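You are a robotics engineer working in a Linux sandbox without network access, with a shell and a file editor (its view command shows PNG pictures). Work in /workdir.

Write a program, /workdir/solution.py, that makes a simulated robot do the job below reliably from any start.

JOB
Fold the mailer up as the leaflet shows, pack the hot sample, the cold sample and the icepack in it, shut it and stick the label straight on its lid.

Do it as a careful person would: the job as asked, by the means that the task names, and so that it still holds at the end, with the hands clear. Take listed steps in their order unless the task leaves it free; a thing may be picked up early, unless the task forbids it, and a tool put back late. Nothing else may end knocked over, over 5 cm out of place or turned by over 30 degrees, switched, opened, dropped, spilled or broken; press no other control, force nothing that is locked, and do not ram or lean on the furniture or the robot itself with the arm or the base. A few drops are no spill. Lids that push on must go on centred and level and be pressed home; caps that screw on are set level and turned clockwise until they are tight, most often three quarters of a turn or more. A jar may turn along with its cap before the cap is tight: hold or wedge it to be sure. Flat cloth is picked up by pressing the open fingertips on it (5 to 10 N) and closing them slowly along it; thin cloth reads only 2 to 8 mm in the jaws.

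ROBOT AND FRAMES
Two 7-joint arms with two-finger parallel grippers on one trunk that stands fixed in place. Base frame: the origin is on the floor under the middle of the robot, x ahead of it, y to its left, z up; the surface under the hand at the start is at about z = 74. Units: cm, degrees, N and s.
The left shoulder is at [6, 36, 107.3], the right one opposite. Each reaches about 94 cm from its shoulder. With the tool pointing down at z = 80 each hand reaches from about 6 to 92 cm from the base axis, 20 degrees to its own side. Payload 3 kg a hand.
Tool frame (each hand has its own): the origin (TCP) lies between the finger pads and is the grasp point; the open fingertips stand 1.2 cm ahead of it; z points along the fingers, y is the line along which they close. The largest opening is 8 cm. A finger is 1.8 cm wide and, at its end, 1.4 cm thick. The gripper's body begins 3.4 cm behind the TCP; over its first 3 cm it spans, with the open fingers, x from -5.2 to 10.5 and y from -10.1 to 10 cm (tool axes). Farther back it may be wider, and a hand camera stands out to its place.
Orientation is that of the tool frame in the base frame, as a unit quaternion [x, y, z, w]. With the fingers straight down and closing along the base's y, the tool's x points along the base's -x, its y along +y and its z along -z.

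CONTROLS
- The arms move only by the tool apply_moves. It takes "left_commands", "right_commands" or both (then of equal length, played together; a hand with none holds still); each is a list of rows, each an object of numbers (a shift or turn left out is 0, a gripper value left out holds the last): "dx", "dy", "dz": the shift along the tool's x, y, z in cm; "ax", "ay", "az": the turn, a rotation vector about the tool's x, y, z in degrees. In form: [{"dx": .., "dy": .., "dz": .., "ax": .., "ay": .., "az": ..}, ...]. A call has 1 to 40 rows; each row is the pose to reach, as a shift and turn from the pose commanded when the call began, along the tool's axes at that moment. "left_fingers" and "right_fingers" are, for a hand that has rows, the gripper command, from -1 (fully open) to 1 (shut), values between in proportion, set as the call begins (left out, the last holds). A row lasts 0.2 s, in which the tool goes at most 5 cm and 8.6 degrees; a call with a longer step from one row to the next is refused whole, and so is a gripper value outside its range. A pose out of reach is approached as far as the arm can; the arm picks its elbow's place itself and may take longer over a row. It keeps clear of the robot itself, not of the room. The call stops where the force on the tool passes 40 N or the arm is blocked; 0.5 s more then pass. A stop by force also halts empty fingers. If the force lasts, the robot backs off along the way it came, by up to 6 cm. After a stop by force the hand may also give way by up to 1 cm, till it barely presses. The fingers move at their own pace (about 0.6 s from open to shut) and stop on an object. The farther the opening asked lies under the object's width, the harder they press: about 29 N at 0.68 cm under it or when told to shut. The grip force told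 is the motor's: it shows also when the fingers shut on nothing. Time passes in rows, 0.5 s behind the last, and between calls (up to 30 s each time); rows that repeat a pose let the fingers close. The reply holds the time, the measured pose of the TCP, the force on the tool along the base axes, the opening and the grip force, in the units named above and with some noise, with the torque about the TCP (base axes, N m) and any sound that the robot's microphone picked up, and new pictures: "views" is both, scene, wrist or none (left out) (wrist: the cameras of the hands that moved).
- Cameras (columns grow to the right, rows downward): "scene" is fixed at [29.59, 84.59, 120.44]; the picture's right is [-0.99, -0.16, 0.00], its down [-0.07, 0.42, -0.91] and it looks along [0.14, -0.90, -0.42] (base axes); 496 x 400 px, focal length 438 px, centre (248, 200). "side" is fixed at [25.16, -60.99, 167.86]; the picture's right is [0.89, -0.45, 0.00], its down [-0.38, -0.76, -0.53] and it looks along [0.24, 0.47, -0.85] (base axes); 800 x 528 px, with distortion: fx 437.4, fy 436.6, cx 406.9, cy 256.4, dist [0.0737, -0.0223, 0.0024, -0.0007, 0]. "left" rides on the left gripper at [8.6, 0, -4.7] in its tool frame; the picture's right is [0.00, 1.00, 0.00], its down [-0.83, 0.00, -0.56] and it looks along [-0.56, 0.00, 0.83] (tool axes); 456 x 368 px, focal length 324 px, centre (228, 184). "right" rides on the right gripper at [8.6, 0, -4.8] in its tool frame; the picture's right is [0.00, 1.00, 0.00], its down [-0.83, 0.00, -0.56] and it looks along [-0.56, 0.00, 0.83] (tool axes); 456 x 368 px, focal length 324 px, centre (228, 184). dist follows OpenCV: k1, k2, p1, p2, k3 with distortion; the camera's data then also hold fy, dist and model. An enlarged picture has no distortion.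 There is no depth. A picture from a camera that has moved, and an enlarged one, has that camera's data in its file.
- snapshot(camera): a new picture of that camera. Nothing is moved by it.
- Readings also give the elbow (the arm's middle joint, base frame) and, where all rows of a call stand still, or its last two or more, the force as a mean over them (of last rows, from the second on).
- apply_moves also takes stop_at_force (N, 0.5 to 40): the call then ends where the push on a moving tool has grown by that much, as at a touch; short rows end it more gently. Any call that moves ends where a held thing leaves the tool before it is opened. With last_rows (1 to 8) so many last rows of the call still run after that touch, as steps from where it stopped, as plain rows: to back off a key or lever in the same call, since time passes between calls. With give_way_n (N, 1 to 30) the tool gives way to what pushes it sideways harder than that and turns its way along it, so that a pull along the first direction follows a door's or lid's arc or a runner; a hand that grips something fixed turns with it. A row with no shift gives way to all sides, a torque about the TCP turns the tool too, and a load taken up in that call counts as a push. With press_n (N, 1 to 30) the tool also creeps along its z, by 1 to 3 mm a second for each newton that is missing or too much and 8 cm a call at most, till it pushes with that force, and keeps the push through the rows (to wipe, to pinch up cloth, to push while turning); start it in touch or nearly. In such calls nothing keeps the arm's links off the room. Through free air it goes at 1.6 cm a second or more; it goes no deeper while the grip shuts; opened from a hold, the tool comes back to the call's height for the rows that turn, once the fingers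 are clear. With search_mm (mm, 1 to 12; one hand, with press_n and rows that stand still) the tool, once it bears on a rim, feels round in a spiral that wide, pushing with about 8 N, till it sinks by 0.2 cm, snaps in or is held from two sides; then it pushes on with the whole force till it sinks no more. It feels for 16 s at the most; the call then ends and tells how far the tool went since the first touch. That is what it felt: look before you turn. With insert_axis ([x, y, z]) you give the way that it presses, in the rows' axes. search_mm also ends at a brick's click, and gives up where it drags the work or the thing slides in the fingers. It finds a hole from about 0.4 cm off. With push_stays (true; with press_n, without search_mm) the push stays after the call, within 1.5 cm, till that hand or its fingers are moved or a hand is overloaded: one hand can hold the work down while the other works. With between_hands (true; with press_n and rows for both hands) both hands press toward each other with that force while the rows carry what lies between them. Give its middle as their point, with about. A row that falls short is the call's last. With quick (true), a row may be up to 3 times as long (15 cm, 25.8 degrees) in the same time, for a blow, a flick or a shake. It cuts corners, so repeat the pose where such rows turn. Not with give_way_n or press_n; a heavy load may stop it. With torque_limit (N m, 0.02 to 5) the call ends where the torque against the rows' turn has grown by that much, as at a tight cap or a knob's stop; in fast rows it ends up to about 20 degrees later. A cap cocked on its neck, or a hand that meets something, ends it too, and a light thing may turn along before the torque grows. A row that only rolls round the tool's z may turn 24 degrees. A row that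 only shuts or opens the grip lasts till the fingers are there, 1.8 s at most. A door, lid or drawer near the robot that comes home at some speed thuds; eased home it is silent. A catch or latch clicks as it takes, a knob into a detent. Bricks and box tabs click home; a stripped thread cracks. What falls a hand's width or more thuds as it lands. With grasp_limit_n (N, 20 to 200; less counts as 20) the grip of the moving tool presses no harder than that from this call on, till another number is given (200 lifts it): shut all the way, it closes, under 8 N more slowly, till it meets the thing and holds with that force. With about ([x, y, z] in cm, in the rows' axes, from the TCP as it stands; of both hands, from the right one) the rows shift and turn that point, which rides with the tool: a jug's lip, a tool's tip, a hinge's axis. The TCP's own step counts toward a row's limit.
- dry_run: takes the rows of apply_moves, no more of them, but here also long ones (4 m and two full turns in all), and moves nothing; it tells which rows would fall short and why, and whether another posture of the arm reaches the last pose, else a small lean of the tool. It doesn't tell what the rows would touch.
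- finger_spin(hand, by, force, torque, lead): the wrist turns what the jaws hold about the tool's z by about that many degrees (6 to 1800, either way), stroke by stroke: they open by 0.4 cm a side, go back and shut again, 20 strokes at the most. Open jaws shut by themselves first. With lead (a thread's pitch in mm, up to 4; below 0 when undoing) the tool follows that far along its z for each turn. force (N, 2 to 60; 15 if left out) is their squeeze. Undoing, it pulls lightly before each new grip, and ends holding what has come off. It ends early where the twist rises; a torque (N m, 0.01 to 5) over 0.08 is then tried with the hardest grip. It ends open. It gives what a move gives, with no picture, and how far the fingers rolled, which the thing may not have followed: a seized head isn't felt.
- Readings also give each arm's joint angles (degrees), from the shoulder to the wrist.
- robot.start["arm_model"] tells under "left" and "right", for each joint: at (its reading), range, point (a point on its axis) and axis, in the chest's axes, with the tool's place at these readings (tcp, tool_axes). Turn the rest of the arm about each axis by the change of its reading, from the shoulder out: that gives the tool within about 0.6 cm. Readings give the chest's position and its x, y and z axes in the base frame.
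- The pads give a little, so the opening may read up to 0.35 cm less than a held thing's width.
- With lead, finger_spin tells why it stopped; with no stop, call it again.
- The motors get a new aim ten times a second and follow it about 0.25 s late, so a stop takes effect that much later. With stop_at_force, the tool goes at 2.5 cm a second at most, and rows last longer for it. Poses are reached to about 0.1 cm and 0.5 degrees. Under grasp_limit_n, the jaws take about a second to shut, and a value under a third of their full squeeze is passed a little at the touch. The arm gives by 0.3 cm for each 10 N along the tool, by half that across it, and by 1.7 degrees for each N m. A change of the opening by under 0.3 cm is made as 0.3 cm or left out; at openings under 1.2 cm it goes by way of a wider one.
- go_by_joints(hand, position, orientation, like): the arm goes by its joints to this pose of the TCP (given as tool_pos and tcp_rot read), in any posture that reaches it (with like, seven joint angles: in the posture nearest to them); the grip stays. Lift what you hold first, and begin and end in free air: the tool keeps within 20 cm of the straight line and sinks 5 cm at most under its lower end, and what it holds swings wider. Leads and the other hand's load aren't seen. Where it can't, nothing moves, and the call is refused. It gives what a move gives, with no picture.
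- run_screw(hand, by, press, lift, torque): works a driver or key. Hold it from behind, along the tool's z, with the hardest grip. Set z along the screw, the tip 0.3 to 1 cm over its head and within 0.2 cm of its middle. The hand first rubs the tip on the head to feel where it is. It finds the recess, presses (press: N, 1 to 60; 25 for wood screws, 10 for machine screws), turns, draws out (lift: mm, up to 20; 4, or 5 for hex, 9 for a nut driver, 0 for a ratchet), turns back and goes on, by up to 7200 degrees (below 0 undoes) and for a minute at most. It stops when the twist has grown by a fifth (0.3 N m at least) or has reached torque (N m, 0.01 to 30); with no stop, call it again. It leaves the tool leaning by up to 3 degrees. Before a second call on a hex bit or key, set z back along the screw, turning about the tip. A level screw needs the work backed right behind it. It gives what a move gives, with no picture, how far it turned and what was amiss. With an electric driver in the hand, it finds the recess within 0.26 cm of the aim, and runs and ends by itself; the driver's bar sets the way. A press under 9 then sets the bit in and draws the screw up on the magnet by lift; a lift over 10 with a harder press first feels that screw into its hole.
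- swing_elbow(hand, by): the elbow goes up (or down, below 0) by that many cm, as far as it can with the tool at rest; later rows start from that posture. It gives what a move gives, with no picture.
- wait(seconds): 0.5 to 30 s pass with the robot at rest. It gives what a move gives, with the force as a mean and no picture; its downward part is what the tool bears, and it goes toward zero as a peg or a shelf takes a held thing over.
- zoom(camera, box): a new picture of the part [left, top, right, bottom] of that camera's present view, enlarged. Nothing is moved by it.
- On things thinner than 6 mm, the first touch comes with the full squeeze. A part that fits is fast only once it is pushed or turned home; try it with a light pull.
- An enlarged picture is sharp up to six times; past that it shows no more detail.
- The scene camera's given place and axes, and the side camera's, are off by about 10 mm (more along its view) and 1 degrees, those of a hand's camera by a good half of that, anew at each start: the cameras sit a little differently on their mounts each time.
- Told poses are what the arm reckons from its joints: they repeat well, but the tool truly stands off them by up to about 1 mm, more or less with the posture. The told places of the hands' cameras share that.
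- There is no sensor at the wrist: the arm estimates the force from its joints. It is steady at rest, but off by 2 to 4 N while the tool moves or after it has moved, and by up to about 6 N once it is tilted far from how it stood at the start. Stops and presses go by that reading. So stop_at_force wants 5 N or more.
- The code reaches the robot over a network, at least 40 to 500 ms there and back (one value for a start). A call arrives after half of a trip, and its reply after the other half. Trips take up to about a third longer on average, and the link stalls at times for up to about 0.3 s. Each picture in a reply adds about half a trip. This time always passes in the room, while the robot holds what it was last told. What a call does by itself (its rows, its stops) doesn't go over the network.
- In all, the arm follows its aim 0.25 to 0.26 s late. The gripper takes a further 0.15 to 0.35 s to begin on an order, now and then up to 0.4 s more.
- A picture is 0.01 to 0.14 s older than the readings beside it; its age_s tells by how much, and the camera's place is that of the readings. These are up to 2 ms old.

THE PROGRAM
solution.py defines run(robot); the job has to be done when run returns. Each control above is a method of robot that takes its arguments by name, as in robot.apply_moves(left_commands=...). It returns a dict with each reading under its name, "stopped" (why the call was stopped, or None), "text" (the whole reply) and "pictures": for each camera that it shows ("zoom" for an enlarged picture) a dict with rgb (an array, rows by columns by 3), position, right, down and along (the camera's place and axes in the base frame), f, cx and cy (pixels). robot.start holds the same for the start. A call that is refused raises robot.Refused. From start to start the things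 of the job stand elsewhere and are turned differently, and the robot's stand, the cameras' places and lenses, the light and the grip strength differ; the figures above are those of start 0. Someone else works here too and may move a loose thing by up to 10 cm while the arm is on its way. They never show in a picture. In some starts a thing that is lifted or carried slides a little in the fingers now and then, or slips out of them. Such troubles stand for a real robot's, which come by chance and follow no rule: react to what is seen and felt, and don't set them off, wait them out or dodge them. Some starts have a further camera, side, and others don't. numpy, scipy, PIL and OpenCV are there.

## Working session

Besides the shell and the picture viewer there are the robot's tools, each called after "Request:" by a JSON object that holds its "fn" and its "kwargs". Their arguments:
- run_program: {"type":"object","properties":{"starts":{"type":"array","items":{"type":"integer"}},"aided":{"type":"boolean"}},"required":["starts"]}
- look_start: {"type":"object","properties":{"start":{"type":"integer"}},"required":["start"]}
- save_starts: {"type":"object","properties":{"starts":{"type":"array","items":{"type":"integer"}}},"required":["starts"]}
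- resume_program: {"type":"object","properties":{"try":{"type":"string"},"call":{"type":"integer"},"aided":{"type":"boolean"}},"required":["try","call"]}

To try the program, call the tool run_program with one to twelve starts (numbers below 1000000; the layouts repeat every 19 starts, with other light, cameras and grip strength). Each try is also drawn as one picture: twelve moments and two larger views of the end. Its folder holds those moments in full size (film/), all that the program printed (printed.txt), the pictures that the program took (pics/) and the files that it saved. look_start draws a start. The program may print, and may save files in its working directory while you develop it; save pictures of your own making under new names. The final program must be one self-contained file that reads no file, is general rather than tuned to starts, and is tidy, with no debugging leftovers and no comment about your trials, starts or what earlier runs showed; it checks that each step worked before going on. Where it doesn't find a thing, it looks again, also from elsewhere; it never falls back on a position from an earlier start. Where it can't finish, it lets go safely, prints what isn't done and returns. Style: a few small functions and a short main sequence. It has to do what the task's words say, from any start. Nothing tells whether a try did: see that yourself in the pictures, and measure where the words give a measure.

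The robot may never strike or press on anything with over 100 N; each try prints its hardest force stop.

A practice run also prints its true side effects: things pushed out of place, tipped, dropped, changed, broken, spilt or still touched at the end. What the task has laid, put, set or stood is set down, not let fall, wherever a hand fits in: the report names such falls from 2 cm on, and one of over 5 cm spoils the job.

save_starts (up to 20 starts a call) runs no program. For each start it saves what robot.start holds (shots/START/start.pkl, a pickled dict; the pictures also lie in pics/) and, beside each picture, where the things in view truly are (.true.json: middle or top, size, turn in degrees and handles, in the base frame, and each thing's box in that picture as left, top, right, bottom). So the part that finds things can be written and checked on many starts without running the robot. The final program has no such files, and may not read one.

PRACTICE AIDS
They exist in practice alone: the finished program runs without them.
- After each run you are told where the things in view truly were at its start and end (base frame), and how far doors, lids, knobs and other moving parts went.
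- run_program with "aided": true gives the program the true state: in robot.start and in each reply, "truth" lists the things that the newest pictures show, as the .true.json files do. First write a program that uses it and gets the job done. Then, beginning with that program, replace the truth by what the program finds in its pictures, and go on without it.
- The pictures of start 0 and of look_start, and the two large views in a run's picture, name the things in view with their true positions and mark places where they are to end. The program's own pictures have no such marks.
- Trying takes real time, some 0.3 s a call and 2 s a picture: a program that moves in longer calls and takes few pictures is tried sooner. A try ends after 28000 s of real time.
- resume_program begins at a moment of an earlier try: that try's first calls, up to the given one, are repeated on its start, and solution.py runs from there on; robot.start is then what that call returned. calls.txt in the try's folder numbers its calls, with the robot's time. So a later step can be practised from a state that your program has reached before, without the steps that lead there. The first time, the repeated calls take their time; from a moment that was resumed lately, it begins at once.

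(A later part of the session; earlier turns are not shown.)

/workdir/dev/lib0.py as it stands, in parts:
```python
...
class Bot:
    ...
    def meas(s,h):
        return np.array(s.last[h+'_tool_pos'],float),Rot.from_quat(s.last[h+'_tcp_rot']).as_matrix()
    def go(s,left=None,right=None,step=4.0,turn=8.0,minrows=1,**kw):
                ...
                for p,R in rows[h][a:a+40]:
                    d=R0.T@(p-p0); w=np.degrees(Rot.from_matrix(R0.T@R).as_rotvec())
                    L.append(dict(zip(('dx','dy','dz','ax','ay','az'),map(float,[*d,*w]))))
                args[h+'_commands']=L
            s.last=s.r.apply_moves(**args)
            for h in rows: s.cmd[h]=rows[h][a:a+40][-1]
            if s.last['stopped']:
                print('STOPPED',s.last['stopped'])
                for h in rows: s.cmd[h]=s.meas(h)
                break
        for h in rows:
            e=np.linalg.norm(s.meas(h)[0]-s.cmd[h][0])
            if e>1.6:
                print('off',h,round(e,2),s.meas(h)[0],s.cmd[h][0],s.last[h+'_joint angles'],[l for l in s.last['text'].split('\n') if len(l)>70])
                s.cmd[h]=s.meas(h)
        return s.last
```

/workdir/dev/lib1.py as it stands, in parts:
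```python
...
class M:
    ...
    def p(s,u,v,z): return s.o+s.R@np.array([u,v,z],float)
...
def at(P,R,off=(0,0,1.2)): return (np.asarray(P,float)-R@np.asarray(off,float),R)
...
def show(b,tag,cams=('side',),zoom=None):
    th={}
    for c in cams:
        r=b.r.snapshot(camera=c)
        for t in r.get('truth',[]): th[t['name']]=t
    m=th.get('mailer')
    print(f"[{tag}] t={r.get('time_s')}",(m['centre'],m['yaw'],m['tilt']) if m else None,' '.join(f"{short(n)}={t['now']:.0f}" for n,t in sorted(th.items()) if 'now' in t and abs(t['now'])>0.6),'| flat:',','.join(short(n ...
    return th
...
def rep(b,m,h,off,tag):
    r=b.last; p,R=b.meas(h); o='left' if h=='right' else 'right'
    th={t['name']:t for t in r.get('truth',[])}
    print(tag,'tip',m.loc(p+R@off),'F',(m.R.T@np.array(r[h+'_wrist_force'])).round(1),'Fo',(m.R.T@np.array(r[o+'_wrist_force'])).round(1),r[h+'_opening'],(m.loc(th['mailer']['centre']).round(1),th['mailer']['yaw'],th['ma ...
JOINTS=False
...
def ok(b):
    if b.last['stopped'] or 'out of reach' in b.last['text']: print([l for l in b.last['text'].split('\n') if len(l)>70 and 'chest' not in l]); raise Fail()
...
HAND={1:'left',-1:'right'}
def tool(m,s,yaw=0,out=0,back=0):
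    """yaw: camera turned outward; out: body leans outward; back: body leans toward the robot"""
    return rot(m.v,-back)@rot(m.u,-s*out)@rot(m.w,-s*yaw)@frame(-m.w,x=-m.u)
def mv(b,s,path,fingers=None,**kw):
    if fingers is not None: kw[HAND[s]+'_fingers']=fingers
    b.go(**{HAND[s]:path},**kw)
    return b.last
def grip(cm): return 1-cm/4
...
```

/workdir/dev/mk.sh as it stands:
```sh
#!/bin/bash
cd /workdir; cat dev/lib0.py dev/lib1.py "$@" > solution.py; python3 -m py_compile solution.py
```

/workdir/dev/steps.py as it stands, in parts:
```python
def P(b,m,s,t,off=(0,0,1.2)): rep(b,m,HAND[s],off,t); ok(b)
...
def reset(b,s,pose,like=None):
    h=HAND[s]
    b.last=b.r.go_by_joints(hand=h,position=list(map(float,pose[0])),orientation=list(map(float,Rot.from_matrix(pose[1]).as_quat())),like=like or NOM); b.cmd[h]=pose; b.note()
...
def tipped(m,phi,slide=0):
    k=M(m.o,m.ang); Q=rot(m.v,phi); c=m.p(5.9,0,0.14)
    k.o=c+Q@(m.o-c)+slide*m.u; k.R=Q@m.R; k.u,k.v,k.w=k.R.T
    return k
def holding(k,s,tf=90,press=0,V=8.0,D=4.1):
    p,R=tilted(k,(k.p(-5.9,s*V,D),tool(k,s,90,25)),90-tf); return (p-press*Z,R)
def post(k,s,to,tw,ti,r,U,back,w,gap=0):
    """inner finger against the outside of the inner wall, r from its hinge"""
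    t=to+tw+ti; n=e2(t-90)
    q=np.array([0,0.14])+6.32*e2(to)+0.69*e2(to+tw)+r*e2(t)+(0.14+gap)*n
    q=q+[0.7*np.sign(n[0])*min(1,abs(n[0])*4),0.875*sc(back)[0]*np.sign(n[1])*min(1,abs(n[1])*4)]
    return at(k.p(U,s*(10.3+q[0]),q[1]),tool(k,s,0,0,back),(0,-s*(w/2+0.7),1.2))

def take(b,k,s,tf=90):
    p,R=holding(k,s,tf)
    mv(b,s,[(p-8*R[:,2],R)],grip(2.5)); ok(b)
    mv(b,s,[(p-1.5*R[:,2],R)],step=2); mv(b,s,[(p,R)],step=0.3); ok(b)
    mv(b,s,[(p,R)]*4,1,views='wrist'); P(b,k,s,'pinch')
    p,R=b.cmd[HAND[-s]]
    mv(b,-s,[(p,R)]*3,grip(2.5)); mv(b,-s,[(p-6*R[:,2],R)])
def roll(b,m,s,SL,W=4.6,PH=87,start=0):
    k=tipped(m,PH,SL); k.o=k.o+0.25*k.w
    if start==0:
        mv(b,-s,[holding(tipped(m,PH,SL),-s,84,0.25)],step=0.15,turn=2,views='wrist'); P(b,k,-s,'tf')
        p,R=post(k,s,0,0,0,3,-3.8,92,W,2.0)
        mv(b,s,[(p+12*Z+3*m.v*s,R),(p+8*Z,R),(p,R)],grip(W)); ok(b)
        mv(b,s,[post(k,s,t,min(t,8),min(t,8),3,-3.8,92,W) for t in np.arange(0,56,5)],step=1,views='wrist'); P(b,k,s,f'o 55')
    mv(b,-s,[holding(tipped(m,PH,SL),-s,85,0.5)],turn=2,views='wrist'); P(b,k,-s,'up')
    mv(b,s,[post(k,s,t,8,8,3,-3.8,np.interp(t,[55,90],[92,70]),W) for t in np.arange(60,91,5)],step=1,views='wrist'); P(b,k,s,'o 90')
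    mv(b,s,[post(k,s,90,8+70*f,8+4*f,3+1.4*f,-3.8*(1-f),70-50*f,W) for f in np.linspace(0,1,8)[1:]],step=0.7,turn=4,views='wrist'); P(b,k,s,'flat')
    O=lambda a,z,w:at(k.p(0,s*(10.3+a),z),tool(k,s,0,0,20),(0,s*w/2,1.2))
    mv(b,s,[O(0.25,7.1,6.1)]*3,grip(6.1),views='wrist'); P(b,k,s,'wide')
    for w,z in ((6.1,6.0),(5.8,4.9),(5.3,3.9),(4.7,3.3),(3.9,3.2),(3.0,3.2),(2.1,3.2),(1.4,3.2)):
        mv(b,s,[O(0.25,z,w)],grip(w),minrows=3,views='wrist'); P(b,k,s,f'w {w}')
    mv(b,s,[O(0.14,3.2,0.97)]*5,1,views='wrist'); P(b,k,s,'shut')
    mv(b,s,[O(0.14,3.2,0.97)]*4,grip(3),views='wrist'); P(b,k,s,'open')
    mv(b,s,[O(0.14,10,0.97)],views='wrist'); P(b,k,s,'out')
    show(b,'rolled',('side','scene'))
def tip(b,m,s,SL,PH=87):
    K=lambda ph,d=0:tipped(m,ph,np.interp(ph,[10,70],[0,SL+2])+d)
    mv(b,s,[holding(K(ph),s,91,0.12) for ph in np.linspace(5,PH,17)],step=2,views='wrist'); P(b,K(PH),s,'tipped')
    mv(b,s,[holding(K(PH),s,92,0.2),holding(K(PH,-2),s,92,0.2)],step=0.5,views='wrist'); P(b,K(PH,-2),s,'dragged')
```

```bash
cd /workdir; python3 - <<'E'
s=open('dev/lib0.py').read()
s=s.replace("for h in rows: s.cmd[h]=s.meas(h)\n                break","for h in s.cmd: s.cmd[h]=s.meas(h)\n                break")
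open('dev/lib0.py','w').write(s)
E
cat > dev/e54.py <<'E'
HIDE={'Rfe','Rbe','Lfe','Lbe'}; JOINTS=False
def main(b):
    m=M(*b.S['m']); s=1; k=tipped(m,87,-19); H=holding(k,-s,85,0.5); k.o=k.o+0.25*k.w
    for h in b.cmd: b.cmd[h]=b.meas(h)
    O=lambda a,z,w:at(k.p(0,s*(10.3+a),z),tool(k,s,0,0,20),(0,s*w/2,1.2))
    def go(pose,f,tag,n=3):
        b.go(left=[pose],right=[H],left_fingers=f,minrows=n,views='wrist'); rep(b,k,'left',(0,0,1.2),tag); print(b.last['left_gripper_force'])
    go(O(0.25,3.2,1.4),grip(1.4),'1.4')
    go(O(0.14,3.2,0.97),1,'shut',5)
    go(O(0.14,3.2,0.97),1,'shut',5)
    go(O(0.14,3.2,0.97),grip(3),'open',5)
    go(O(0.14,10,0.97),grip(3),'out',5)
    show(b,'rolled',('side','scene'))
E
dev/mk.sh dev/steps.py dev/e54.py; tail -2 runs/066_start16/calls.txt
```

```text
79 164.1 s apply_moves
80 166.1 s apply_moves
```

Request:
{"fn": "resume_program", "kwargs": {"try": "066_start16", "call": 80, "aided": true}}

```text
start 16: the program ran to its end; ended at 178 s after 7 calls; force stops 0; side effects: sample box front is still touched; picture: runs/067_start16/film.png
truly, at the start (base frame, cm): mailer middle [38.5, -7.3, 74.1], turned -88.0 degrees; hot sample middle [56.5, 29.9, 75.2], turned 12.0 degrees; mailer inside top [38.9, -7.3, 74.3], turned -88.0 degrees; cold sample middle [54.6, 37.1, 75.2], turned 15.0 degrees; icepack middle [52.7, 44.4, 75.2], turned 18.0 degrees; label middle [46.2, -41.2, 81.5], turned -115.0 degrees; sample box leaflet middle [80.9, -15.8, 87.3], turned -105.0 degrees; sample tray middle [54.6, 37.1, 74.4], turned 15.0 degrees; mailer tuck flap middle [65.0, -6.6, 74.1], turned to -0.0 degrees (shut 90.0, open 0.0); mailer right lid wing middle [56.8, -18.4, 74.1], turned to 0.0 degrees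 (shut 90.0, open 0.0); mailer lid middle [56.4, -6.8, 74.1], turned to -0.0 degrees (shut 90.0, open 0.0); mailer right back ear middle [47.8, -19.7, 74.1], turned to 0.0 degrees (shut 90.0, open 0.0); mailer left inner wall middle [38.0, 13.1, 74.1], turned to 0.0 degrees (shut 90.0, open 0.0); mailer back wall middle [47.6, -7.1, 74.1], turned to -0.0 degrees (shut 90.0, open 0.0); mailer left wall top middle [38.1, 9.7, 74.1], turned to 0.0 degrees (shut 90.0, open 0.0); mailer left back ear middle [47.1, 5.5, 74.1], turned to 0.0 degrees (shut 90.0, open 0.0)
truly, at the end (base frame, cm): mailer middle [34.7, -6.6, 80.0], turned -87.0 degrees; hot sample middle [56.5, 29.9, 75.2], turned 12.0 degrees; mailer inside top [34.9, -6.6, 79.6], turned -87.0 degrees; cold sample middle [54.6, 37.1, 75.2], turned 15.0 degrees; icepack middle [52.7, 44.4, 75.2], turned 18.0 degrees; mailer right front ear middle [38.3, -17.2, 83.7], turned to 71.4 degrees (shut 90.0, open 0.0); mailer left inner wall middle [40.9, 4.9, 80.3], turned to 49.8 degrees (shut 90.0, open 0.0); mailer left lid wing middle [46.5, 5.6, 74.2], turned to 0.2 degrees (shut 90.0, open 0.0); mailer left wall top middle [39.3, 7.8, 80.3], turned to 57.4 degrees (shut 90.0, open 0.0); mailer front wall middle [37.6, -6.4, 86.2], turned to 86.7 degrees (shut 90.0, open 0.0); mailer left front ear middle [37.2, 3.8, 83.6], turned to 84.3 degrees (shut 90.0, open 0.0); mailer right outer wall middle [35.5, -20.1, 80.0], turned to 0.4 degrees (shut 90.0, open 0.0); mailer left outer wall middle [36.6, 5.8, 80.1], turned to 51.5 degrees (shut 90.0, open 0.0); mailer right back ear middle [38.6, -17.1, 76.7], turned to 73.4 degrees (shut 90.0, open 0.0); mailer lid middle [47.0, -5.9, 74.2], turned to -0.0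 degrees (shut 90.0, open 0.0); mailer back wall middle [38.2, -6.4, 74.1], turned to 87.7 degrees (shut 90.0, open 0.0)
truly, parts that move: mailer tuck flap turns from 90 (shut) to 0 (open) degrees: -0 at the start, -0 to -0 on the way, -0 at the end; mailer right lid wing turns from 90 (shut) to 0 (open) degrees: 0 at the start, 0 to 0 on the way, 0 at the end; mailer lid turns from 90 (shut) to 0 (open) degrees: -0 at the start, -0 to -0 on the way, -0 at the end; mailer right back ear turns from 90 (shut) to 0 (open) degrees: 0 at the start, 0 to 73.5 on the way, 73.4 at the end; mailer left inner wall turns from 90 (shut) to 0 (open) degrees: 0 at the start, 0 to 85.1 on the way, 49.8 at the end; mailer back wall turns from 90 (shut) to 0 (open) degrees: -0 at the start, -0 to 87.7 on the way, 87.7 at the end; mailer left wall top turns from 90 (shut) to 0 (open) degrees: 0 at the start, 0 to 99.4 on the way, 57.4 at the end; mailer left back ear turns from 90 (shut) to 0 (open) degrees: 0 at the start, 0 to 90 on the way, 85 at the end
resumed /workdir/runs/066_start16/state.pkl
1.4 tip [-0.02  9.66  3.35] F [ 0.3 -5.3  1.6] Fo [-12.5   2.7  -4.4] 1.8 (array([ 0. , -0. , -0.2]), -87.0, 87) B=87.1 F=87.1 Liw=71.6 Low=89.0 Lwt=91.8  
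15.8
shut tip [-0.03  9.75  3.41] F [-0.3 -6.3  2.7] Fo [-12.8   3.4  -4.5] 1.54 (array([ 0. , -0. , -0.2]), -87.0, 87) B=87.2 F=87.1 Liw=83.9 Low=89.2 Lwt=82.9  
31.6
shut tip [-0.03  9.77  3.42] F [-0.3 -6.2  2.8] Fo [-12.8   3.5  -4.5] 1.52 (array([ 0. , -0. , -0.2]), -87.0, 87) B=87.2 F=87.1 Liw=85.1 Low=89.3 Lwt=82.0  
30.9
open tip [-0.01  9.8   3.61] F [ 1.2 -1.7 -0.5] Fo [-12.8   3.2  -2.9] 3.0 (array([ 0. , -0. , -0.2]), -87.0, 87) B=87.4 F=86.9 Liw=80.6 Low=88.1 Lwt=74.7  
0.8
out tip [ 0.02  9.96 10.01] F [-0.9  1.6 -1.8] Fo [-13.8   2.6  -2.3] 2.98 (array([ 0. , -0. , -0.2]), -87.0, 88) F=86.7 Liw=49.8 Low=51.6 Lwt=57.4  
0.0
[rolled] t=None ([34.7, -6.6, 80.0], -87.0, 88) B=88 F=87 Lfe=84 Liw=50 Low=52 Lwt=57 Rbe=73 Rfe=71 | flat: Lwing,lid,Row
```

```bash
cd /workdir; cat > dev/e54.py <<'E'
HIDE={'Rfe','Rbe','Lfe','Lbe'}; JOINTS=False
def main(b):
    m=M(*b.S['m']); s=1; k=tipped(m,87,-19); H=holding(k,-s,85,0.5); k.o=k.o+0.05*k.w
    for h in b.cmd: b.cmd[h]=b.meas(h)
    O=lambda a,z,w,back=0,out=0:at(k.p(-0.5,s*(10.3+a),z),tool(k,s,0,out,back),(0,s*w/2,1.2))
    def go(pose,f,tag,n=3):
        b.go(left=pose if isinstance(pose,list) else [pose],right=[H],left_fingers=f,minrows=n,views='wrist'); rep(b,k,'left',(0,0,1.2),tag); print(b.last['left_gripper_force'])
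    go(O(0.25,3.3,3),grip(3),'3')
    go(O(0.25,2.3,3),grip(3),'deep')
    go(O(0.25,2.3,2),grip(2),'2')
    go(O(0.14,2.3,1.4),1,'shut',5)
    go(O(0.14,2.4,1.2),1,'shut',5)
    go([O(0.14,2.5,1.1,8),O(0.14,2.5,1.1,-3)],1,'twist',3)
    go([O(0.14,2.5,1.0,8),O(0.14,2.5,1.0,-3)],1,'twist',3)
    go([O(0.14,2.5,1.0,0,8)],1,'lean',3)
    go(O(0.14,2.5,0.97),grip(3),'open',5)
    go(O(0.14,10,0.97),grip(3),'out',5)
    show(b,'rolled',('side','scene'))
E
dev/mk.sh dev/steps.py dev/e54.py
```

```text
(no output)
```

Request:
{"fn": "resume_program", "kwargs": {"try": "066_start16", "call": 80, "aided": true}}

```text
start 16: the program ran to its end; ended at 185 s after 12 calls; force stops 0; side effects: sample box front is still touched; picture: runs/068_start16/film.png
truly, at the start (base frame, cm): mailer middle [38.5, -7.3, 74.1], turned -88.0 degrees; hot sample middle [56.5, 29.9, 75.2], turned 12.0 degrees; mailer inside top [38.9, -7.3, 74.3], turned -88.0 degrees; cold sample middle [54.6, 37.1, 75.2], turned 15.0 degrees; icepack middle [52.7, 44.4, 75.2], turned 18.0 degrees; label middle [46.2, -41.2, 81.5], turned -115.0 degrees; sample box leaflet middle [80.9, -15.8, 87.3], turned -105.0 degrees; sample tray middle [54.6, 37.1, 74.4], turned 15.0 degrees; mailer tuck flap middle [65.0, -6.6, 74.1], turned to -0.0 degrees (shut 90.0, open 0.0); mailer right lid wing middle [56.8, -18.4, 74.1], turned to 0.0 degrees (shut 90.0, open 0.0); mailer lid middle [56.4, -6.8, 74.1], turned to -0.0 degrees (shut 90.0, open 0.0); mailer right back ear middle [47.8, -19.7, 74.1], turned to 0.0 degrees (shut 90.0, open 0.0); mailer left inner wall middle [38.0, 13.1, 74.1], turned to 0.0 degrees (shut 90.0, open 0.0); mailer back wall middle [47.6, -7.1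, 74.1], turned to -0.0 degrees (shut 90.0, open 0.0); mailer left wall top middle [38.1, 9.7, 74.1], turned to 0.0 degrees (shut 90.0, open 0.0); mailer left back ear middle [47.1, 5.5, 74.1], turned to 0.0 degrees (shut 90.0, open 0.0)
truly, at the end (base frame, cm): mailer middle [34.6, -6.6, 80.0], turned -87.0 degrees; hot sample middle [56.5, 29.9, 75.2], turned 12.0 degrees; mailer inside top [34.7, -6.6, 79.6], turned -87.0 degrees; cold sample middle [54.6, 37.1, 75.2], turned 15.0 degrees; icepack middle [52.7, 44.4, 75.2], turned 18.0 degrees; mailer right front ear middle [38.3, -17.2, 83.8], turned to 71.4 degrees (shut 90.0, open 0.0); mailer left inner wall middle [40.1, 4.8, 80.2], turned to 61.5 degrees (shut 90.0, open 0.0); mailer left lid wing middle [46.1, 5.6, 74.2], turned to 0.2 degrees (shut 90.0, open 0.0); mailer left wall top middle [39.0, 7.8, 80.2], turned to 54.3 degrees (shut 90.0, open 0.0); mailer front wall middle [37.5, -6.4, 86.3], turned to 85.3 degrees (shut 90.0, open 0.0); mailer left front ear middle [37.1, 3.9, 83.7], turned to 83.2 degrees (shut 90.0, open 0.0); mailer right outer wall middle [35.4, -20.1, 80.0], turned to 1.4 degrees (shut 90.0, open 0.0); mailer left outer wall middle [36.3, 5.8, 80.1], turned to 51.7 degrees (shut 90.0, open 0.0); mailer right back ear middle [38.3, -17.1, 76.7], turned to 73.4 degrees (shut 90.0, open 0.0); mailer lid middle [46.7, -5.9, 74.2], turned to 0.0 degrees (shut 90.0, open 0.0); mailer right inner wall middle [36.0, -27.0, 80.0], turned to -0.0 degrees (shut 90.0, open 0.0)
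truly, parts that move: mailer tuck flap turns from 90 (shut) to 0 (open) degrees: -0 at the start, -0 to -0 on the way, -0 at the end; mailer right lid wing turns from 90 (shut) to 0 (open) degrees: 0 at the start, 0 to 0.1 on the way, 0.1 at the end; mailer lid turns from 90 (shut) to 0 (open) degrees: -0 at the start, -0 to 0.2 on the way, 0 at the end; mailer right back ear turns from 90 (shut) to 0 (open) degrees: 0 at the start, 0 to 73.4 on the way, 73.4 at the end; mailer left inner wall turns from 90 (shut) to 0 (open) degrees: 0 at the start, 0 to 116.3 on the way, 61.5 at the end; mailer back wall turns from 90 (shut) to 0 (open) degrees: -0 at the start, -0 to 90 on the way, 89 at the end; mailer left wall top turns from 90 (shut) to 0 (open) degrees: 0 at the start, 0 to 99 on the way, 54.3 at the end; mailer left back ear turns from 90 (shut) to 0 (open) degrees: 0 at the start, 0 to 0 on the way, 0 at the end
resumed /workdir/runs/066_start16/state.pkl
3 tip [-0.49  9.05  3.38] F [ 0.2 -2.  -0.4] Fo [-12.9   2.2  -3.3] 3.04 (array([ 0. , -0.1,  0. ]), -87.0, 88) B=87.6 F=86.6 Liw=48.5 Low=88.6 Lwt=96.2  
0.6
deep tip [-0.46  9.04  2.32] F [ 0.  -1.   0.8] Fo [-12.9   2.3  -3.2] 3.04 (array([ 0. , -0.1, -0.1]), -87.0, 87) B=87.5 F=86.7 Liw=55.4 Low=88.9 Lwt=98.0  
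0.3
2 tip [-0.46  9.36  2.35] F [-0.4 -3.7  0.5] Fo [-13.3   2.2  -3.9] 2.26 (array([ 0. , -0.1, -0.1]), -87.0, 87) B=87.5 F=86.7 Liw=63.1 Low=89.1 Lwt=97.9  
8.4
shut tip [-0.48  9.69  2.52] F [ 2.3 -1.4  3.2] Fo [-14.6   0.8  -4.7] 1.44 (array([ 0. , -0.1, -0.1]), -87.0, 87) B=87.4 F=87.0 Liw=98.1 Low=90.4 Lwt=73.0  
24.2
shut tip [-0.48  9.78  2.51] F [ 2.3 -1.   1.5] Fo [-14.   1.  -4.] 1.28 (array([ 0. , -0.1, -0.1]), -87.0, 87) B=87.5 F=87.0 Liw=103.2 Low=90.4 Lwt=70.3  
18.9
twist tip [-0.44  9.95  2.6 ] F [1.3 2.5 1.3] Fo [-11.5   2.8   0.5] 0.9 (array([ 0. , -0.1,  0. ]), -87.0, 88) B=88.5 F=86.2 Liw=108.6 Low=90.3 Lwt=71.5  
32.3
twist tip [-0.44  9.99  2.55] F [-0.1  1.3 -0.2] Fo [-12.5   1.6   0.6] 0.9 (array([-0.1,  0. , -0.1]), -87.0, 90) B=90.0 F=84.6 Liw=108.8 Low=90.2 Lwt=71.3 Row=3.3  
31.8
lean tip [-0.47  9.95  2.38] F [ 0.5 -1.8 -2.2] Fo [-15.    4.1   0.2] 1.0 (array([-0.1,  0. , -0.1]), -86.0, 89) B=89.9 F=84.9 Liw=116.3 Low=90.2 Lwt=63.5  
31.8
open tip [-0.48  9.92  2.52] F [-0.7 -0.5  0.7] Fo [-13.2   4.8  -0.9] 2.98 (array([ 0. ,  0. , -0.2]), -86.0, 89) B=89.0 F=85.3 Liw=92.3 Low=88.6 Lwt=70.4 Row=1.4  
0.2
out tip [-0.44  9.99 10.  ] F [ 0.2 -1.1 -1.2] Fo [-13.1   4.5  -1. ] 2.96 (array([ 0. ,  0. , -0.1]), -87.0, 89) B=89.0 F=85.3 Liw=61.5 Low=51.8 Lwt=54.3 Row=1.4  
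0.0
[rolled] t=None ([34.6, -6.6, 80.0], -87.0, 89) F=85 Lfe=83 Liw=62 Low=52 Lwt=54 Rbe=73 Rfe=71 Row=1 | flat: Lwing,lid,Riw
```

```bash
cd /workdir; tail -13 runs/068_start16/calls.txt | tr '\n' ';'; python3 - <<'E'
s=open('dev/e54.py').read()
a=s.index("    go(O(0.25,3.3,3)"); e=s.index("    go(O(0.14,2.5,0.97),grip(3)")
s=s[:a]+'''    for w in (0.4,0.7,1.0): go(O(0.14,2.5,0.97),grip(w),f'light {w}',6)
'''+s[e:]
s=s.replace("    for h in b.cmd: b.cmd[h]=b.meas(h)\n","")
open('dev/e54.py','w').write(s)
E
dev/mk.sh dev/steps.py dev/e54.py
```

```text
80 166.1 s apply_moves;81 167.5 s apply_moves;82 169.0 s apply_moves;83 170.4 s apply_moves;84 172.4 s apply_moves;85 174.3 s apply_moves;86 176.3 s apply_moves;87 178.4 s apply_moves;88 179.8 s apply_moves;89 182.0 s apply_moves;90 183.9 s apply_moves;91 184.2 s snapshot;92 184.4 s snapshot;
```

Request:
{"fn": "resume_program", "kwargs": {"try": "068_start16", "call": 86, "aided": true}}

```text
start 16: the program ran to its end; ended at 187 s after 7 calls; force stops 0; side effects: sample box front is still touched; picture: runs/069_start16/film.png
truly, at the start (base frame, cm): mailer middle [38.5, -7.3, 74.1], turned -88.0 degrees; hot sample middle [56.5, 29.9, 75.2], turned 12.0 degrees; mailer inside top [38.9, -7.3, 74.3], turned -88.0 degrees; cold sample middle [54.6, 37.1, 75.2], turned 15.0 degrees; icepack middle [52.7, 44.4, 75.2], turned 18.0 degrees; label middle [46.2, -41.2, 81.5], turned -115.0 degrees; sample box leaflet middle [80.9, -15.8, 87.3], turned -105.0 degrees; sample tray middle [54.6, 37.1, 74.4], turned 15.0 degrees; mailer tuck flap middle [65.0, -6.6, 74.1], turned to -0.0 degrees (shut 90.0, open 0.0); mailer right lid wing middle [56.8, -18.4, 74.1], turned to 0.0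 degrees (shut 90.0, open 0.0); mailer lid middle [56.4, -6.8, 74.1], turned to -0.0 degrees (shut 90.0, open 0.0); mailer right back ear middle [47.8, -19.7, 74.1], turned to 0.0 degrees (shut 90.0, open 0.0); mailer left inner wall middle [38.0, 13.1, 74.1], turned to 0.0 degrees (shut 90.0, open 0.0); mailer back wall middle [47.6, -7.1, 74.1], turned to -0.0 degrees (shut 90.0, open 0.0); mailer left wall top middle [38.1, 9.7, 74.1], turned to 0.0 degrees (shut 90.0, open 0.0); mailer left back ear middle [47.1, 5.5, 74.1], turned to 0.0 degrees (shut 90.0, open 0.0)
truly, at the end (base frame, cm): mailer middle [34.6, -6.7, 80.0], turned -87.0 degrees; hot sample middle [56.5, 29.9, 75.2], turned 12.0 degrees; mailer inside top [34.8, -6.6, 79.6], turned -87.0 degrees; cold sample middle [54.6, 37.1, 75.2], turned 15.0 degrees; icepack middle [52.7, 44.4, 75.2], turned 18.0 degrees; mailer right front ear middle [38.3, -17.3, 83.8], turned to 71.4 degrees (shut 90.0, open 0.0); mailer left wall top middle [40.4, 3.7, 80.3], turned to 78.7 degrees (shut 90.0, open 0.0); mailer left lid wing middle [46.2, 5.6, 74.2], turned to 0.2 degrees (shut 90.0, open 0.0); mailer front wall middle [37.5, -6.5, 86.2], turned to 86.1 degrees (shut 90.0, open 0.0); mailer left inner wall middle [37.4, 3.2, 80.2], turned to 100.5 degrees (shut 90.0, open 0.0); mailer left outer wall middle [37.2, 3.9, 80.1], turned to 89.6 degrees (shut 90.0, open 0.0); mailer left front ear middle [37.1, 3.5, 83.6], turned to 89.5 degrees (shut 90.0, open 0.0); mailer right outer wall middle [35.5, -20.1, 80.0], turned to 0.2 degrees (shut 90.0, open 0.0); mailer right back ear middle [38.5, -17.2, 76.7], turned to 73.4 degrees (shut 90.0, open 0.0); mailer lid middle [46.8, -5.9, 74.2], turned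 to 0.2 degrees (shut 90.0, open 0.0); mailer right inner wall middle [35.9, -27.0, 80.0], turned to -0.0 degrees (shut 90.0, open 0.0)
truly, parts that move: mailer tuck flap turns from 90 (shut) to 0 (open) degrees: -0 at the start, -0 to -0 on the way, -0 at the end; mailer right lid wing turns from 90 (shut) to 0 (open) degrees: 0 at the start, 0 to 0.1 on the way, 0.1 at the end; mailer lid turns from 90 (shut) to 0 (open) degrees: -0 at the start, -0 to 0.2 on the way, 0.2 at the end; mailer right back ear turns from 90 (shut) to 0 (open) degrees: 0 at the start, 0 to 73.4 on the way, 73.4 at the end; mailer left inner wall turns from 90 (shut) to 0 (open) degrees: 0 at the start, 0 to 108.6 on the way, 100.5 at the end; mailer back wall turns from 90 (shut) to 0 (open) degrees: -0 at the start, -0 to 88.5 on the way, 88.2 at the end; mailer left wall top turns from 90 (shut) to 0 (open) degrees: 0 at the start, 0 to 99 on the way, 78.7 at the end; mailer left back ear turns from 90 (shut) to 0 (open) degrees: 0 at the start, 0 to 0 on the way, 0 at the end
resumed /workdir/runs/068_start16/state.pkl
light 0.4 tip [-0.49  9.99  2.49] F [0.1 0.6 1. ] Fo [-13.1   1.6  -3.2] 0.92 (array([ 0. , -0.1, -0.1]), -87.0, 88) B=87.7 F=86.5 Liw=108.4 Low=90.3 Lwt=71.7  
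19.8
light 0.7 tip [-0.48  9.99  2.5 ] F [ 0.6  0.3 -0. ] Fo [-12.7   1.7  -2.8] 0.92 (array([ 0. , -0.1, -0.1]), -87.0, 88) B=87.8 F=86.5 Liw=108.0 Low=90.2 Lwt=72.1  
9.8
light 1.0 tip [-0.49 10.01  2.49] F [-0.2 -0.   0.1] Fo [-12.4   2.   -0.8] 1.02 (array([ 0. , -0.1, -0.1]), -87.0, 88) B=88.2 F=86.2 Liw=101.6 Low=89.7 Lwt=78.1  
1.6
open tip [-0.49 10.01  2.48] F [ 0.1 -0.4  0.2] Fo [-12.5   1.9  -0.8] 3.02 (array([ 0. , -0.1, -0.1]), -87.0, 88) B=88.2 F=86.2 Liw=100.7 Low=89.6 Lwt=78.5  
0.1
out tip [-0.5  10.    9.96] F [ 0.5  1.  -2. ] Fo [-12.2   1.9  -0.5] 3.02 (array([ 0. , -0.1, -0.1]), -87.0, 88) B=88.2 F=86.1 Liw=100.5 Low=89.6 Lwt=78.7  
0.2
[rolled] t=None ([34.6, -6.7, 80.0], -87.0, 88) F=86 Lfe=90 Liw=100 Low=90 Lwt=79 Rbe=73 Rfe=71 | flat: Lwing,lid,Riw,Row
```

```bash
cd /workdir; python3 - <<'E'
s=open('dev/steps.py').read()
s=s.replace("V=8.0,D=4.1):","V=6.6,D=5.0):").replace("tool(k,s,90,25)),90-tf)","tool(k,s,90,30)),90-tf)")
a=s.index("def roll(b,m,s,SL"); e=s.index("def tip(b,m,s")
s=s[:a]+'''def roll(b,m,s,SL,W=4.6,PH=87):
    k=tipped(m,PH,SL); H0=holding(k,-s,84,0.25); H=holding(k,-s,85,0.45); k.o=k.o+0.15*k.w
    mv(b,-s,[H0],step=0.15,turn=2,views='wrist'); P(b,k,-s,'tf')
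    p,R=post(k,s,0,0,0,3,-3.8,92,W,2.0)
    mv(b,s,[(p+12*Z+3*m.v*s,R),(p+8*Z,R),(p,R)],grip(W)); ok(b)
    mv(b,s,[post(k,s,t,min(t,8),min(t,8),3,-3.8,92,W) for t in np.arange(0,56,5)],step=1,views='wrist'); P(b,k,s,f'o 55')
    mv(b,-s,[H],turn=2); ok(b)
    mv(b,s,[post(k,s,t,8,8,3,-3.8,np.interp(t,[55,90],[92,70]),W) for t in np.arange(60,91,5)],step=1,views='wrist'); P(b,k,s,'o 90')
    mv(b,s,[post(k,s,90,8+70*f,8+4*f,3+1.4*f,-3.8+3.3*f,70-60*f,W) for f in np.linspace(0,1,8)[1:]],step=0.7,turn=4,views='wrist'); P(b,k,s,'flat')
    O=lambda a,z,w,back=0:at(k.p(-0.5,s*(10.3+a),z),tool(k,s,0,0,back),(0,s*w/2,1.2))
    def go(path,f,tag,n=3):
        for i in range(2):
            b.go(**{HAND[s]:path,HAND[-s]:[H],HAND[s]+'_fingers':f},minrows=n,views='wrist' if tag else None)
            if not b.last['stopped']: break
        if tag: P(b,k,s,tag)
    for w,z in ((6.1,6.9),(6.1,6.0),(5.8,4.9),(5.3,3.9),(4.6,3.0),(3.7,2.4),(2.8,2.3),(2.0,2.3)):
        go([O(0.25,z,w)],grip(w),f'w {w}' if w in(5.3,2.0) else '')
    go([O(0.14,2.4,1.3)],1,'shut',5)
    for i in range(3):
        go([O(0.14,2.5,1.0,8),O(0.14,2.5,1.0,-3),O(0.14,2.5,1.0,0)],1,'twist')
        if b.last[HAND[s]+'_opening']<0.96: break
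    go([O(0.14,2.5,0.97)],grip(1.0),'light',6); print(b.last['text'])
    go([O(0.14,2.5,0.97)],grip(3),'')
    go([O(0.14,10,0.97)],grip(3),'out')
    show(b,'rolled',('side','scene'))
'''+s[e:]
open('dev/steps.py','w').write(s)
E
cat > dev/e55.py <<'E'
HIDE={'Lfe','Lbe'}; JOINTS=True
def main(b):
    m=M(*b.S['m']); k=tipped(m,87,-19)
    take(b,k,1,86)
    p,R=b.cmd['right']; mv(b,-1,[(p+8*Z,R),(m.p(-8,-25,22),tool(m,-1))]); ok(b)
    reset(b,-1,(m.p(-8,-25,22),tool(m,-1)))
    roll(b,m,-1,-19)
E
dev/mk.sh dev/steps.py dev/e55.py; tail -3 runs/069_start16/calls.txt
```

```text
91 186.7 s apply_moves
92 187.0 s snapshot
93 187.3 s snapshot
```

Request:
{"fn": "resume_program", "kwargs": {"try": "069_start16", "call": 91, "aided": true}}

```text
start 16: the program ran to its end; ended at 209 s after 10 calls; force stops 0; side effects: sample box front is still touched; picture: runs/070_start16/film.png
truly, at the start (base frame, cm): mailer middle [38.5, -7.3, 74.1], turned -88.0 degrees; hot sample middle [56.5, 29.9, 75.2], turned 12.0 degrees; mailer inside top [38.9, -7.3, 74.3], turned -88.0 degrees; cold sample middle [54.6, 37.1, 75.2], turned 15.0 degrees; icepack middle [52.7, 44.4, 75.2], turned 18.0 degrees; label middle [46.2, -41.2, 81.5], turned -115.0 degrees; sample box leaflet middle [80.9, -15.8, 87.3], turned -105.0 degrees; sample tray middle [54.6, 37.1, 74.4], turned 15.0 degrees; mailer tuck flap middle [65.0, -6.6, 74.1], turned to -0.0 degrees (shut 90.0, open 0.0); mailer right lid wing middle [56.8, -18.4, 74.1], turned to 0.0 degrees (shut 90.0, open 0.0); mailer lid middle [56.4, -6.8, 74.1], turned to -0.0 degrees (shut 90.0, open 0.0); mailer right back ear middle [47.8, -19.7, 74.1], turned to 0.0 degrees (shut 90.0, open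 0.0); mailer left inner wall middle [38.0, 13.1, 74.1], turned to 0.0 degrees (shut 90.0, open 0.0); mailer back wall middle [47.6, -7.1, 74.1], turned to -0.0 degrees (shut 90.0, open 0.0); mailer left wall top middle [38.1, 9.7, 74.1], turned to 0.0 degrees (shut 90.0, open 0.0); mailer left back ear middle [47.1, 5.5, 74.1], turned to 0.0 degrees (shut 90.0, open 0.0)
truly, at the end (base frame, cm): mailer middle [34.6, -6.7, 80.0], turned -87.0 degrees; hot sample middle [56.5, 29.9, 75.2], turned 12.0 degrees; mailer inside top [34.8, -6.7, 79.6], turned -87.0 degrees; cold sample middle [54.6, 37.1, 75.2], turned 15.0 degrees; icepack middle [52.7, 44.4, 75.2], turned 18.0 degrees; label middle [46.2, -41.2, 81.5], turned -115.0 degrees; mailer left front ear middle [37.2, 3.5, 83.7], turned to 89.5 degrees (shut 90.0, open 0.0); mailer front wall middle [37.6, -6.5, 86.3], turned to 84.1 degrees (shut 90.0, open 0.0); mailer left wall top middle [40.4, 3.7, 80.2], turned to 79.4 degrees (shut 90.0, open 0.0); mailer left outer wall middle [37.2, 3.8, 80.1], turned to 89.6 degrees (shut 90.0, open 0.0); mailer right inner wall middle [35.9, -27.1, 80.1], turned to -0.0 degrees (shut 90.0, open 0.0); mailer right wall top middle [35.7, -23.7, 80.0], turned to -0.0 degrees (shut 90.0, open 0.0); mailer back wall middle [37.9, -6.5, 74.1], turned to 88.6 degrees (shut 90.0, open 0.0); mailer left lid wing middle [46.2, 5.6, 74.2], turned to 0.2 degrees (shut 90.0, open 0.0); mailer right outer wall middle [35.5, -20.2, 80.0], turned to 0.3 degrees (shut 90.0, open 0.0); mailer lid middle [46.8, -6.0, 74.2], turned to 0.1 degrees (shut 90.0, open 0.0)
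truly, parts that move: mailer tuck flap turns from 90 (shut) to 0 (open) degrees: -0 at the start, -0 to -0 on the way, -0 at the end; mailer right lid wing turns from 90 (shut) to 0 (open) degrees: 0 at the start, 0 to 0.1 on the way, 0.1 at the end; mailer lid turns from 90 (shut) to 0 (open) degrees: -0 at the start, -0 to 0.2 on the way, 0.1 at the end; mailer right back ear turns from 90 (shut) to 0 (open) degrees: 0 at the start, 0 to 73.4 on the way, 73.4 at the end; mailer left inner wall turns from 90 (shut) to 0 (open) degrees: 0 at the start, 0 to 108.6 on the way, 100.2 at the end; mailer back wall turns from 90 (shut) to 0 (open) degrees: -0 at the start, -0 to 88.7 on the way, 88.6 at the end; mailer left wall top turns from 90 (shut) to 0 (open) degrees: 0 at the start, 0 to 79.4 on the way, 79.4 at the end; mailer left back ear turns from 90 (shut) to 0 (open) degrees: 0 at the start, 0 to 0 on the way, 0 at the end
resumed /workdir/runs/069_start16/state.pkl
pinch tip [-6.12  6.03  3.96] F [0.  1.6 0.9] Fo [-14.5   1.4  -1. ] 0.28 (array([ 0.,  0., -0.]), -87.0, 88) B=88.3 F=85.6 Low=89.6 Lwt=79.1 Rbe=73.4 Rfe=71.4  [5, 42, 21, 112, 49, 90, -63]
tf tip [-6.2   5.99  3.87] F [-6.7  2.1  0.3] Fo [ 1.2  0.4 -1.7] 0.28 (array([ 0. , -0.1, -0.2]), -87.0, 89) B=88.7 F=83.9 Low=89.6 Lwt=79.3 Rbe=73.4 Rfe=71.4  [5, 41, 21, 113, 49, 89, -64]
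off right 6.62 [ 32.63 -30.01  91.49] [ 32.6  -30.02  84.87] [-43.0, -93.4, 79.1, 173.7, 82.7, 90.8, -39.2] ["right hand out of reach, approached as far as the arm can: row 6 (row 6: the arm would meet the robot's body; short by 2.6 cm and 0.0 degrees)"]
["right hand out of reach, approached as far as the arm can: row 6 (row 6: the arm would meet the robot's body; short by 2.6 cm and 0.0 degrees)"]
ABORT
```

```bash
cd /workdir; cat dev/layouts.py; python3 dev/layouts.py; ls shots/0 shots/0/pics
```

```text
import pickle,json,glob,numpy as np,cv2
img=np.full((4*330,5*330,3),255,np.uint8)
def rect(c,s,yaw):
    a=np.radians(yaw); R=np.array([[np.cos(a),-np.sin(a)],[np.sin(a),np.cos(a)]])
    return np.array([c[:2]+R@np.array([i*s[0]/2,j*s[1]/2]) for i,j in((1,1),(1,-1),(-1,-1),(-1,1))])
half=[(-12.2,0),(-12.2,13),(-10.3,15.35),(-6.15,15.35),(-5.95,10.3),(-5.95,16.6),(-5.3,23.3),(5.3,23.3),(5.95,16.6),(5.95,10.3),(6.15,15.35),(10.3,15.35),(12,10),(12.3,9.2),(17,14.5),(20.9,14.5),(22.75,9.2),(23.7,8.65),(29.3,8.65)]
out=np.array(half+[(u,-v) for u,v in half[::-1]])
for i in range(19):
    th={}
    for f in glob.glob(f'shots/{i}/pics/*.true.json'):
        for t in json.load(open(f))['things']: th[t['name']]=t
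    ox,oy=(i%5)*330,(i//5)*330
    px=lambda P:np.array([[ox+165-2.5*p[1],oy+320-2.9*p[0]*2.5/2.9] for p in P],np.int32)
    cv2.rectangle(img,(ox,oy),(ox+329,oy+329),(200,200,200)); cv2.putText(img,str(i),(ox+5,oy+20),0,0.7,(0,0,0),2)
    for x in range(20,100,20): cv2.polylines(img,[px([(x,-60),(x,60)])],0,(225,225,225))
    for y in range(-60,61,20): cv2.polylines(img,[px([(10,y),(100,y)])],0,(225,225,225))
    m=th['mailer']; a=np.radians(m['yaw']+90); R=np.array([[np.cos(a),-np.sin(a)],[np.sin(a),np.cos(a)]])
    B=np.array(m['centre'][:2])+out@R.T
    cv2.polylines(img,[px(B)],1,(200,80,0),2)
    line=f"{i}: box {m['centre'][:2]} psi {m['yaw']+90:.0f} minx {B[:,0].min():.1f}"
    t=th.get('sample tray')
    if t: Q=rect(np.array(t['centre']),t['size'],t['yaw']); cv2.polylines(img,[px(Q)],1,(0,150,0),2); line+=f" tray ymin {Q[:,1].min():.0f} at x {Q[Q[:,1].argmin(),0]:.0f} xmin {Q[:,0].min():.0f}"
    t=th.get('label')
    if t:
        a=np.radians(t['yaw']); c=np.array(t['centre'][:2])+3.35*np.array([-np.sin(a),np.cos(a)])
        Q=rect(c,(12,11.8),t['yaw']); cv2.polylines(img,[px(Q)],1,(0,0,0),2); cv2.polylines(img,[px(rect(np.array(t['centre']),t['size'],t['yaw']))],1,(0,0,255),1); line+=f" feeder ymax {Q[:,1].max():.0f} x {Q[:,0].min():.0f}..{Q[:,0].max():.0f}"
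    t=th.get('sample box leaflet')
    if t:
        Q=rect(np.array(t['centre']),(t['size'][0],t['size'][1]) if 'size' in t else (36,10),t['yaw']); cv2.polylines(img,[px(Q)],1,(150,0,150),2); line+=f" leaflet {t['centre']} {t.get('size')} {t['yaw']}"
    print(line)
cv2.imwrite('/tmp/lay.png',img)
0: box [39.8, -4.2] psi -27 minx 23.0 tray ymin 19 at x 46 xmin 26 feeder ymax -37 x 42..58
1: box [55.2, 0.8] psi -54 minx 33.2 tray ymin 16 at x 49 xmin 39 feeder ymax -32 x 52..67
2: box [41.0, -11.1] psi -10 minx 26.7 tray ymin 20 at x 50 xmin 27 feeder ymax -38 x 43..58
3: box [50.0, 1.9] psi -34 minx 32.6 tray ymin 26 at x 58 xmin 34 feeder ymax -26 x 54..69
4: box [41.0, 8.3] psi 29 minx 24.0 tray ymin 29 at x 60 xmin 37 feeder ymax -26 x 43..56
5: box [48.7, -4.1] psi -17 minx 33.2 tray ymin 21 at x 49 xmin 41 feeder ymax -37 x 53..70
6: box [49.0, -3.7] psi 10 minx 34.7 tray ymin 29 at x 38 xmin 36 feeder ymax -33 x 60..73
7: box [51.4, -0.5] psi 67 minx 27.9 tray ymin 28 at x 51 xmin 35 feeder ymax -26 x 53..68
8: box [41.1, 2.6] psi -26 minx 24.4 tray ymin 28 at x 62 xmin 39 feeder ymax -29 x 50..63
9: box [40.4, 1.6] psi -19 minx 24.6 tray ymin 26 at x 52 xmin 43 feeder ymax -30 x 46..58 leaflet [80.8, -0.2, 87.3] [42.0, 19.3, 26.5] -89.0
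10: box [45.0, 6.6] psi -36 minx 27.0 tray ymin 29 at x 48 xmin 33 feeder ymax -28 x 51..65
11: box [52.8, -8.0] psi -3 minx 39.9 tray ymin 30 at x 73 xmin 49 feeder ymax -30 x 56..71
12: box [52.4, -16.1] psi 7 minx 38.7 tray ymin 12 at x 64 xmin 42 feeder ymax -43 x 54..70
13: box [52.7, -5.1] psi 21 minx 36.7 tray ymin 16 at x 56 xmin 41 feeder ymax -35 x 59..73
14: box [40.0, -7.4] psi -14 minx 25.0 tray ymin 13 at x 53 xmin 35 feeder ymax -37 x 49..64
15: box [43.7, 0.5] psi -21 minx 27.7 tray ymin 30 at x 54 xmin 37 feeder ymax -25 x 50..65 leaflet [87.0, 4.5, 87.3] [42.0, 19.3, 26.5] -86.0
16: box [38.5, -7.3] psi 2 minx 25.9 tray ymin 24 at x 50 xmin 44 feeder ymax -35 x 41..57 leaflet [80.9, -15.8, 87.3] [42.0, 19.3, 26.5] -105.0
17: box [47.1, -7.4] psi 14 minx 32.1 tray ymin 17 at x 56 xmin 40 feeder ymax -32 x 50..63
18: box [53.5, -0.5] psi 38 minx 35.0 feeder ymax -30 x 59..74
shots/0:
pics
start.pkl

shots/0/pics:
000_left.json
000_left.png
000_left.true.json
000_right.json
000_right.png
000_right.true.json
000_scene.json
000_scene.png
000_scene.true.json
000_side.json
000_side.png
000_side.true.json
```

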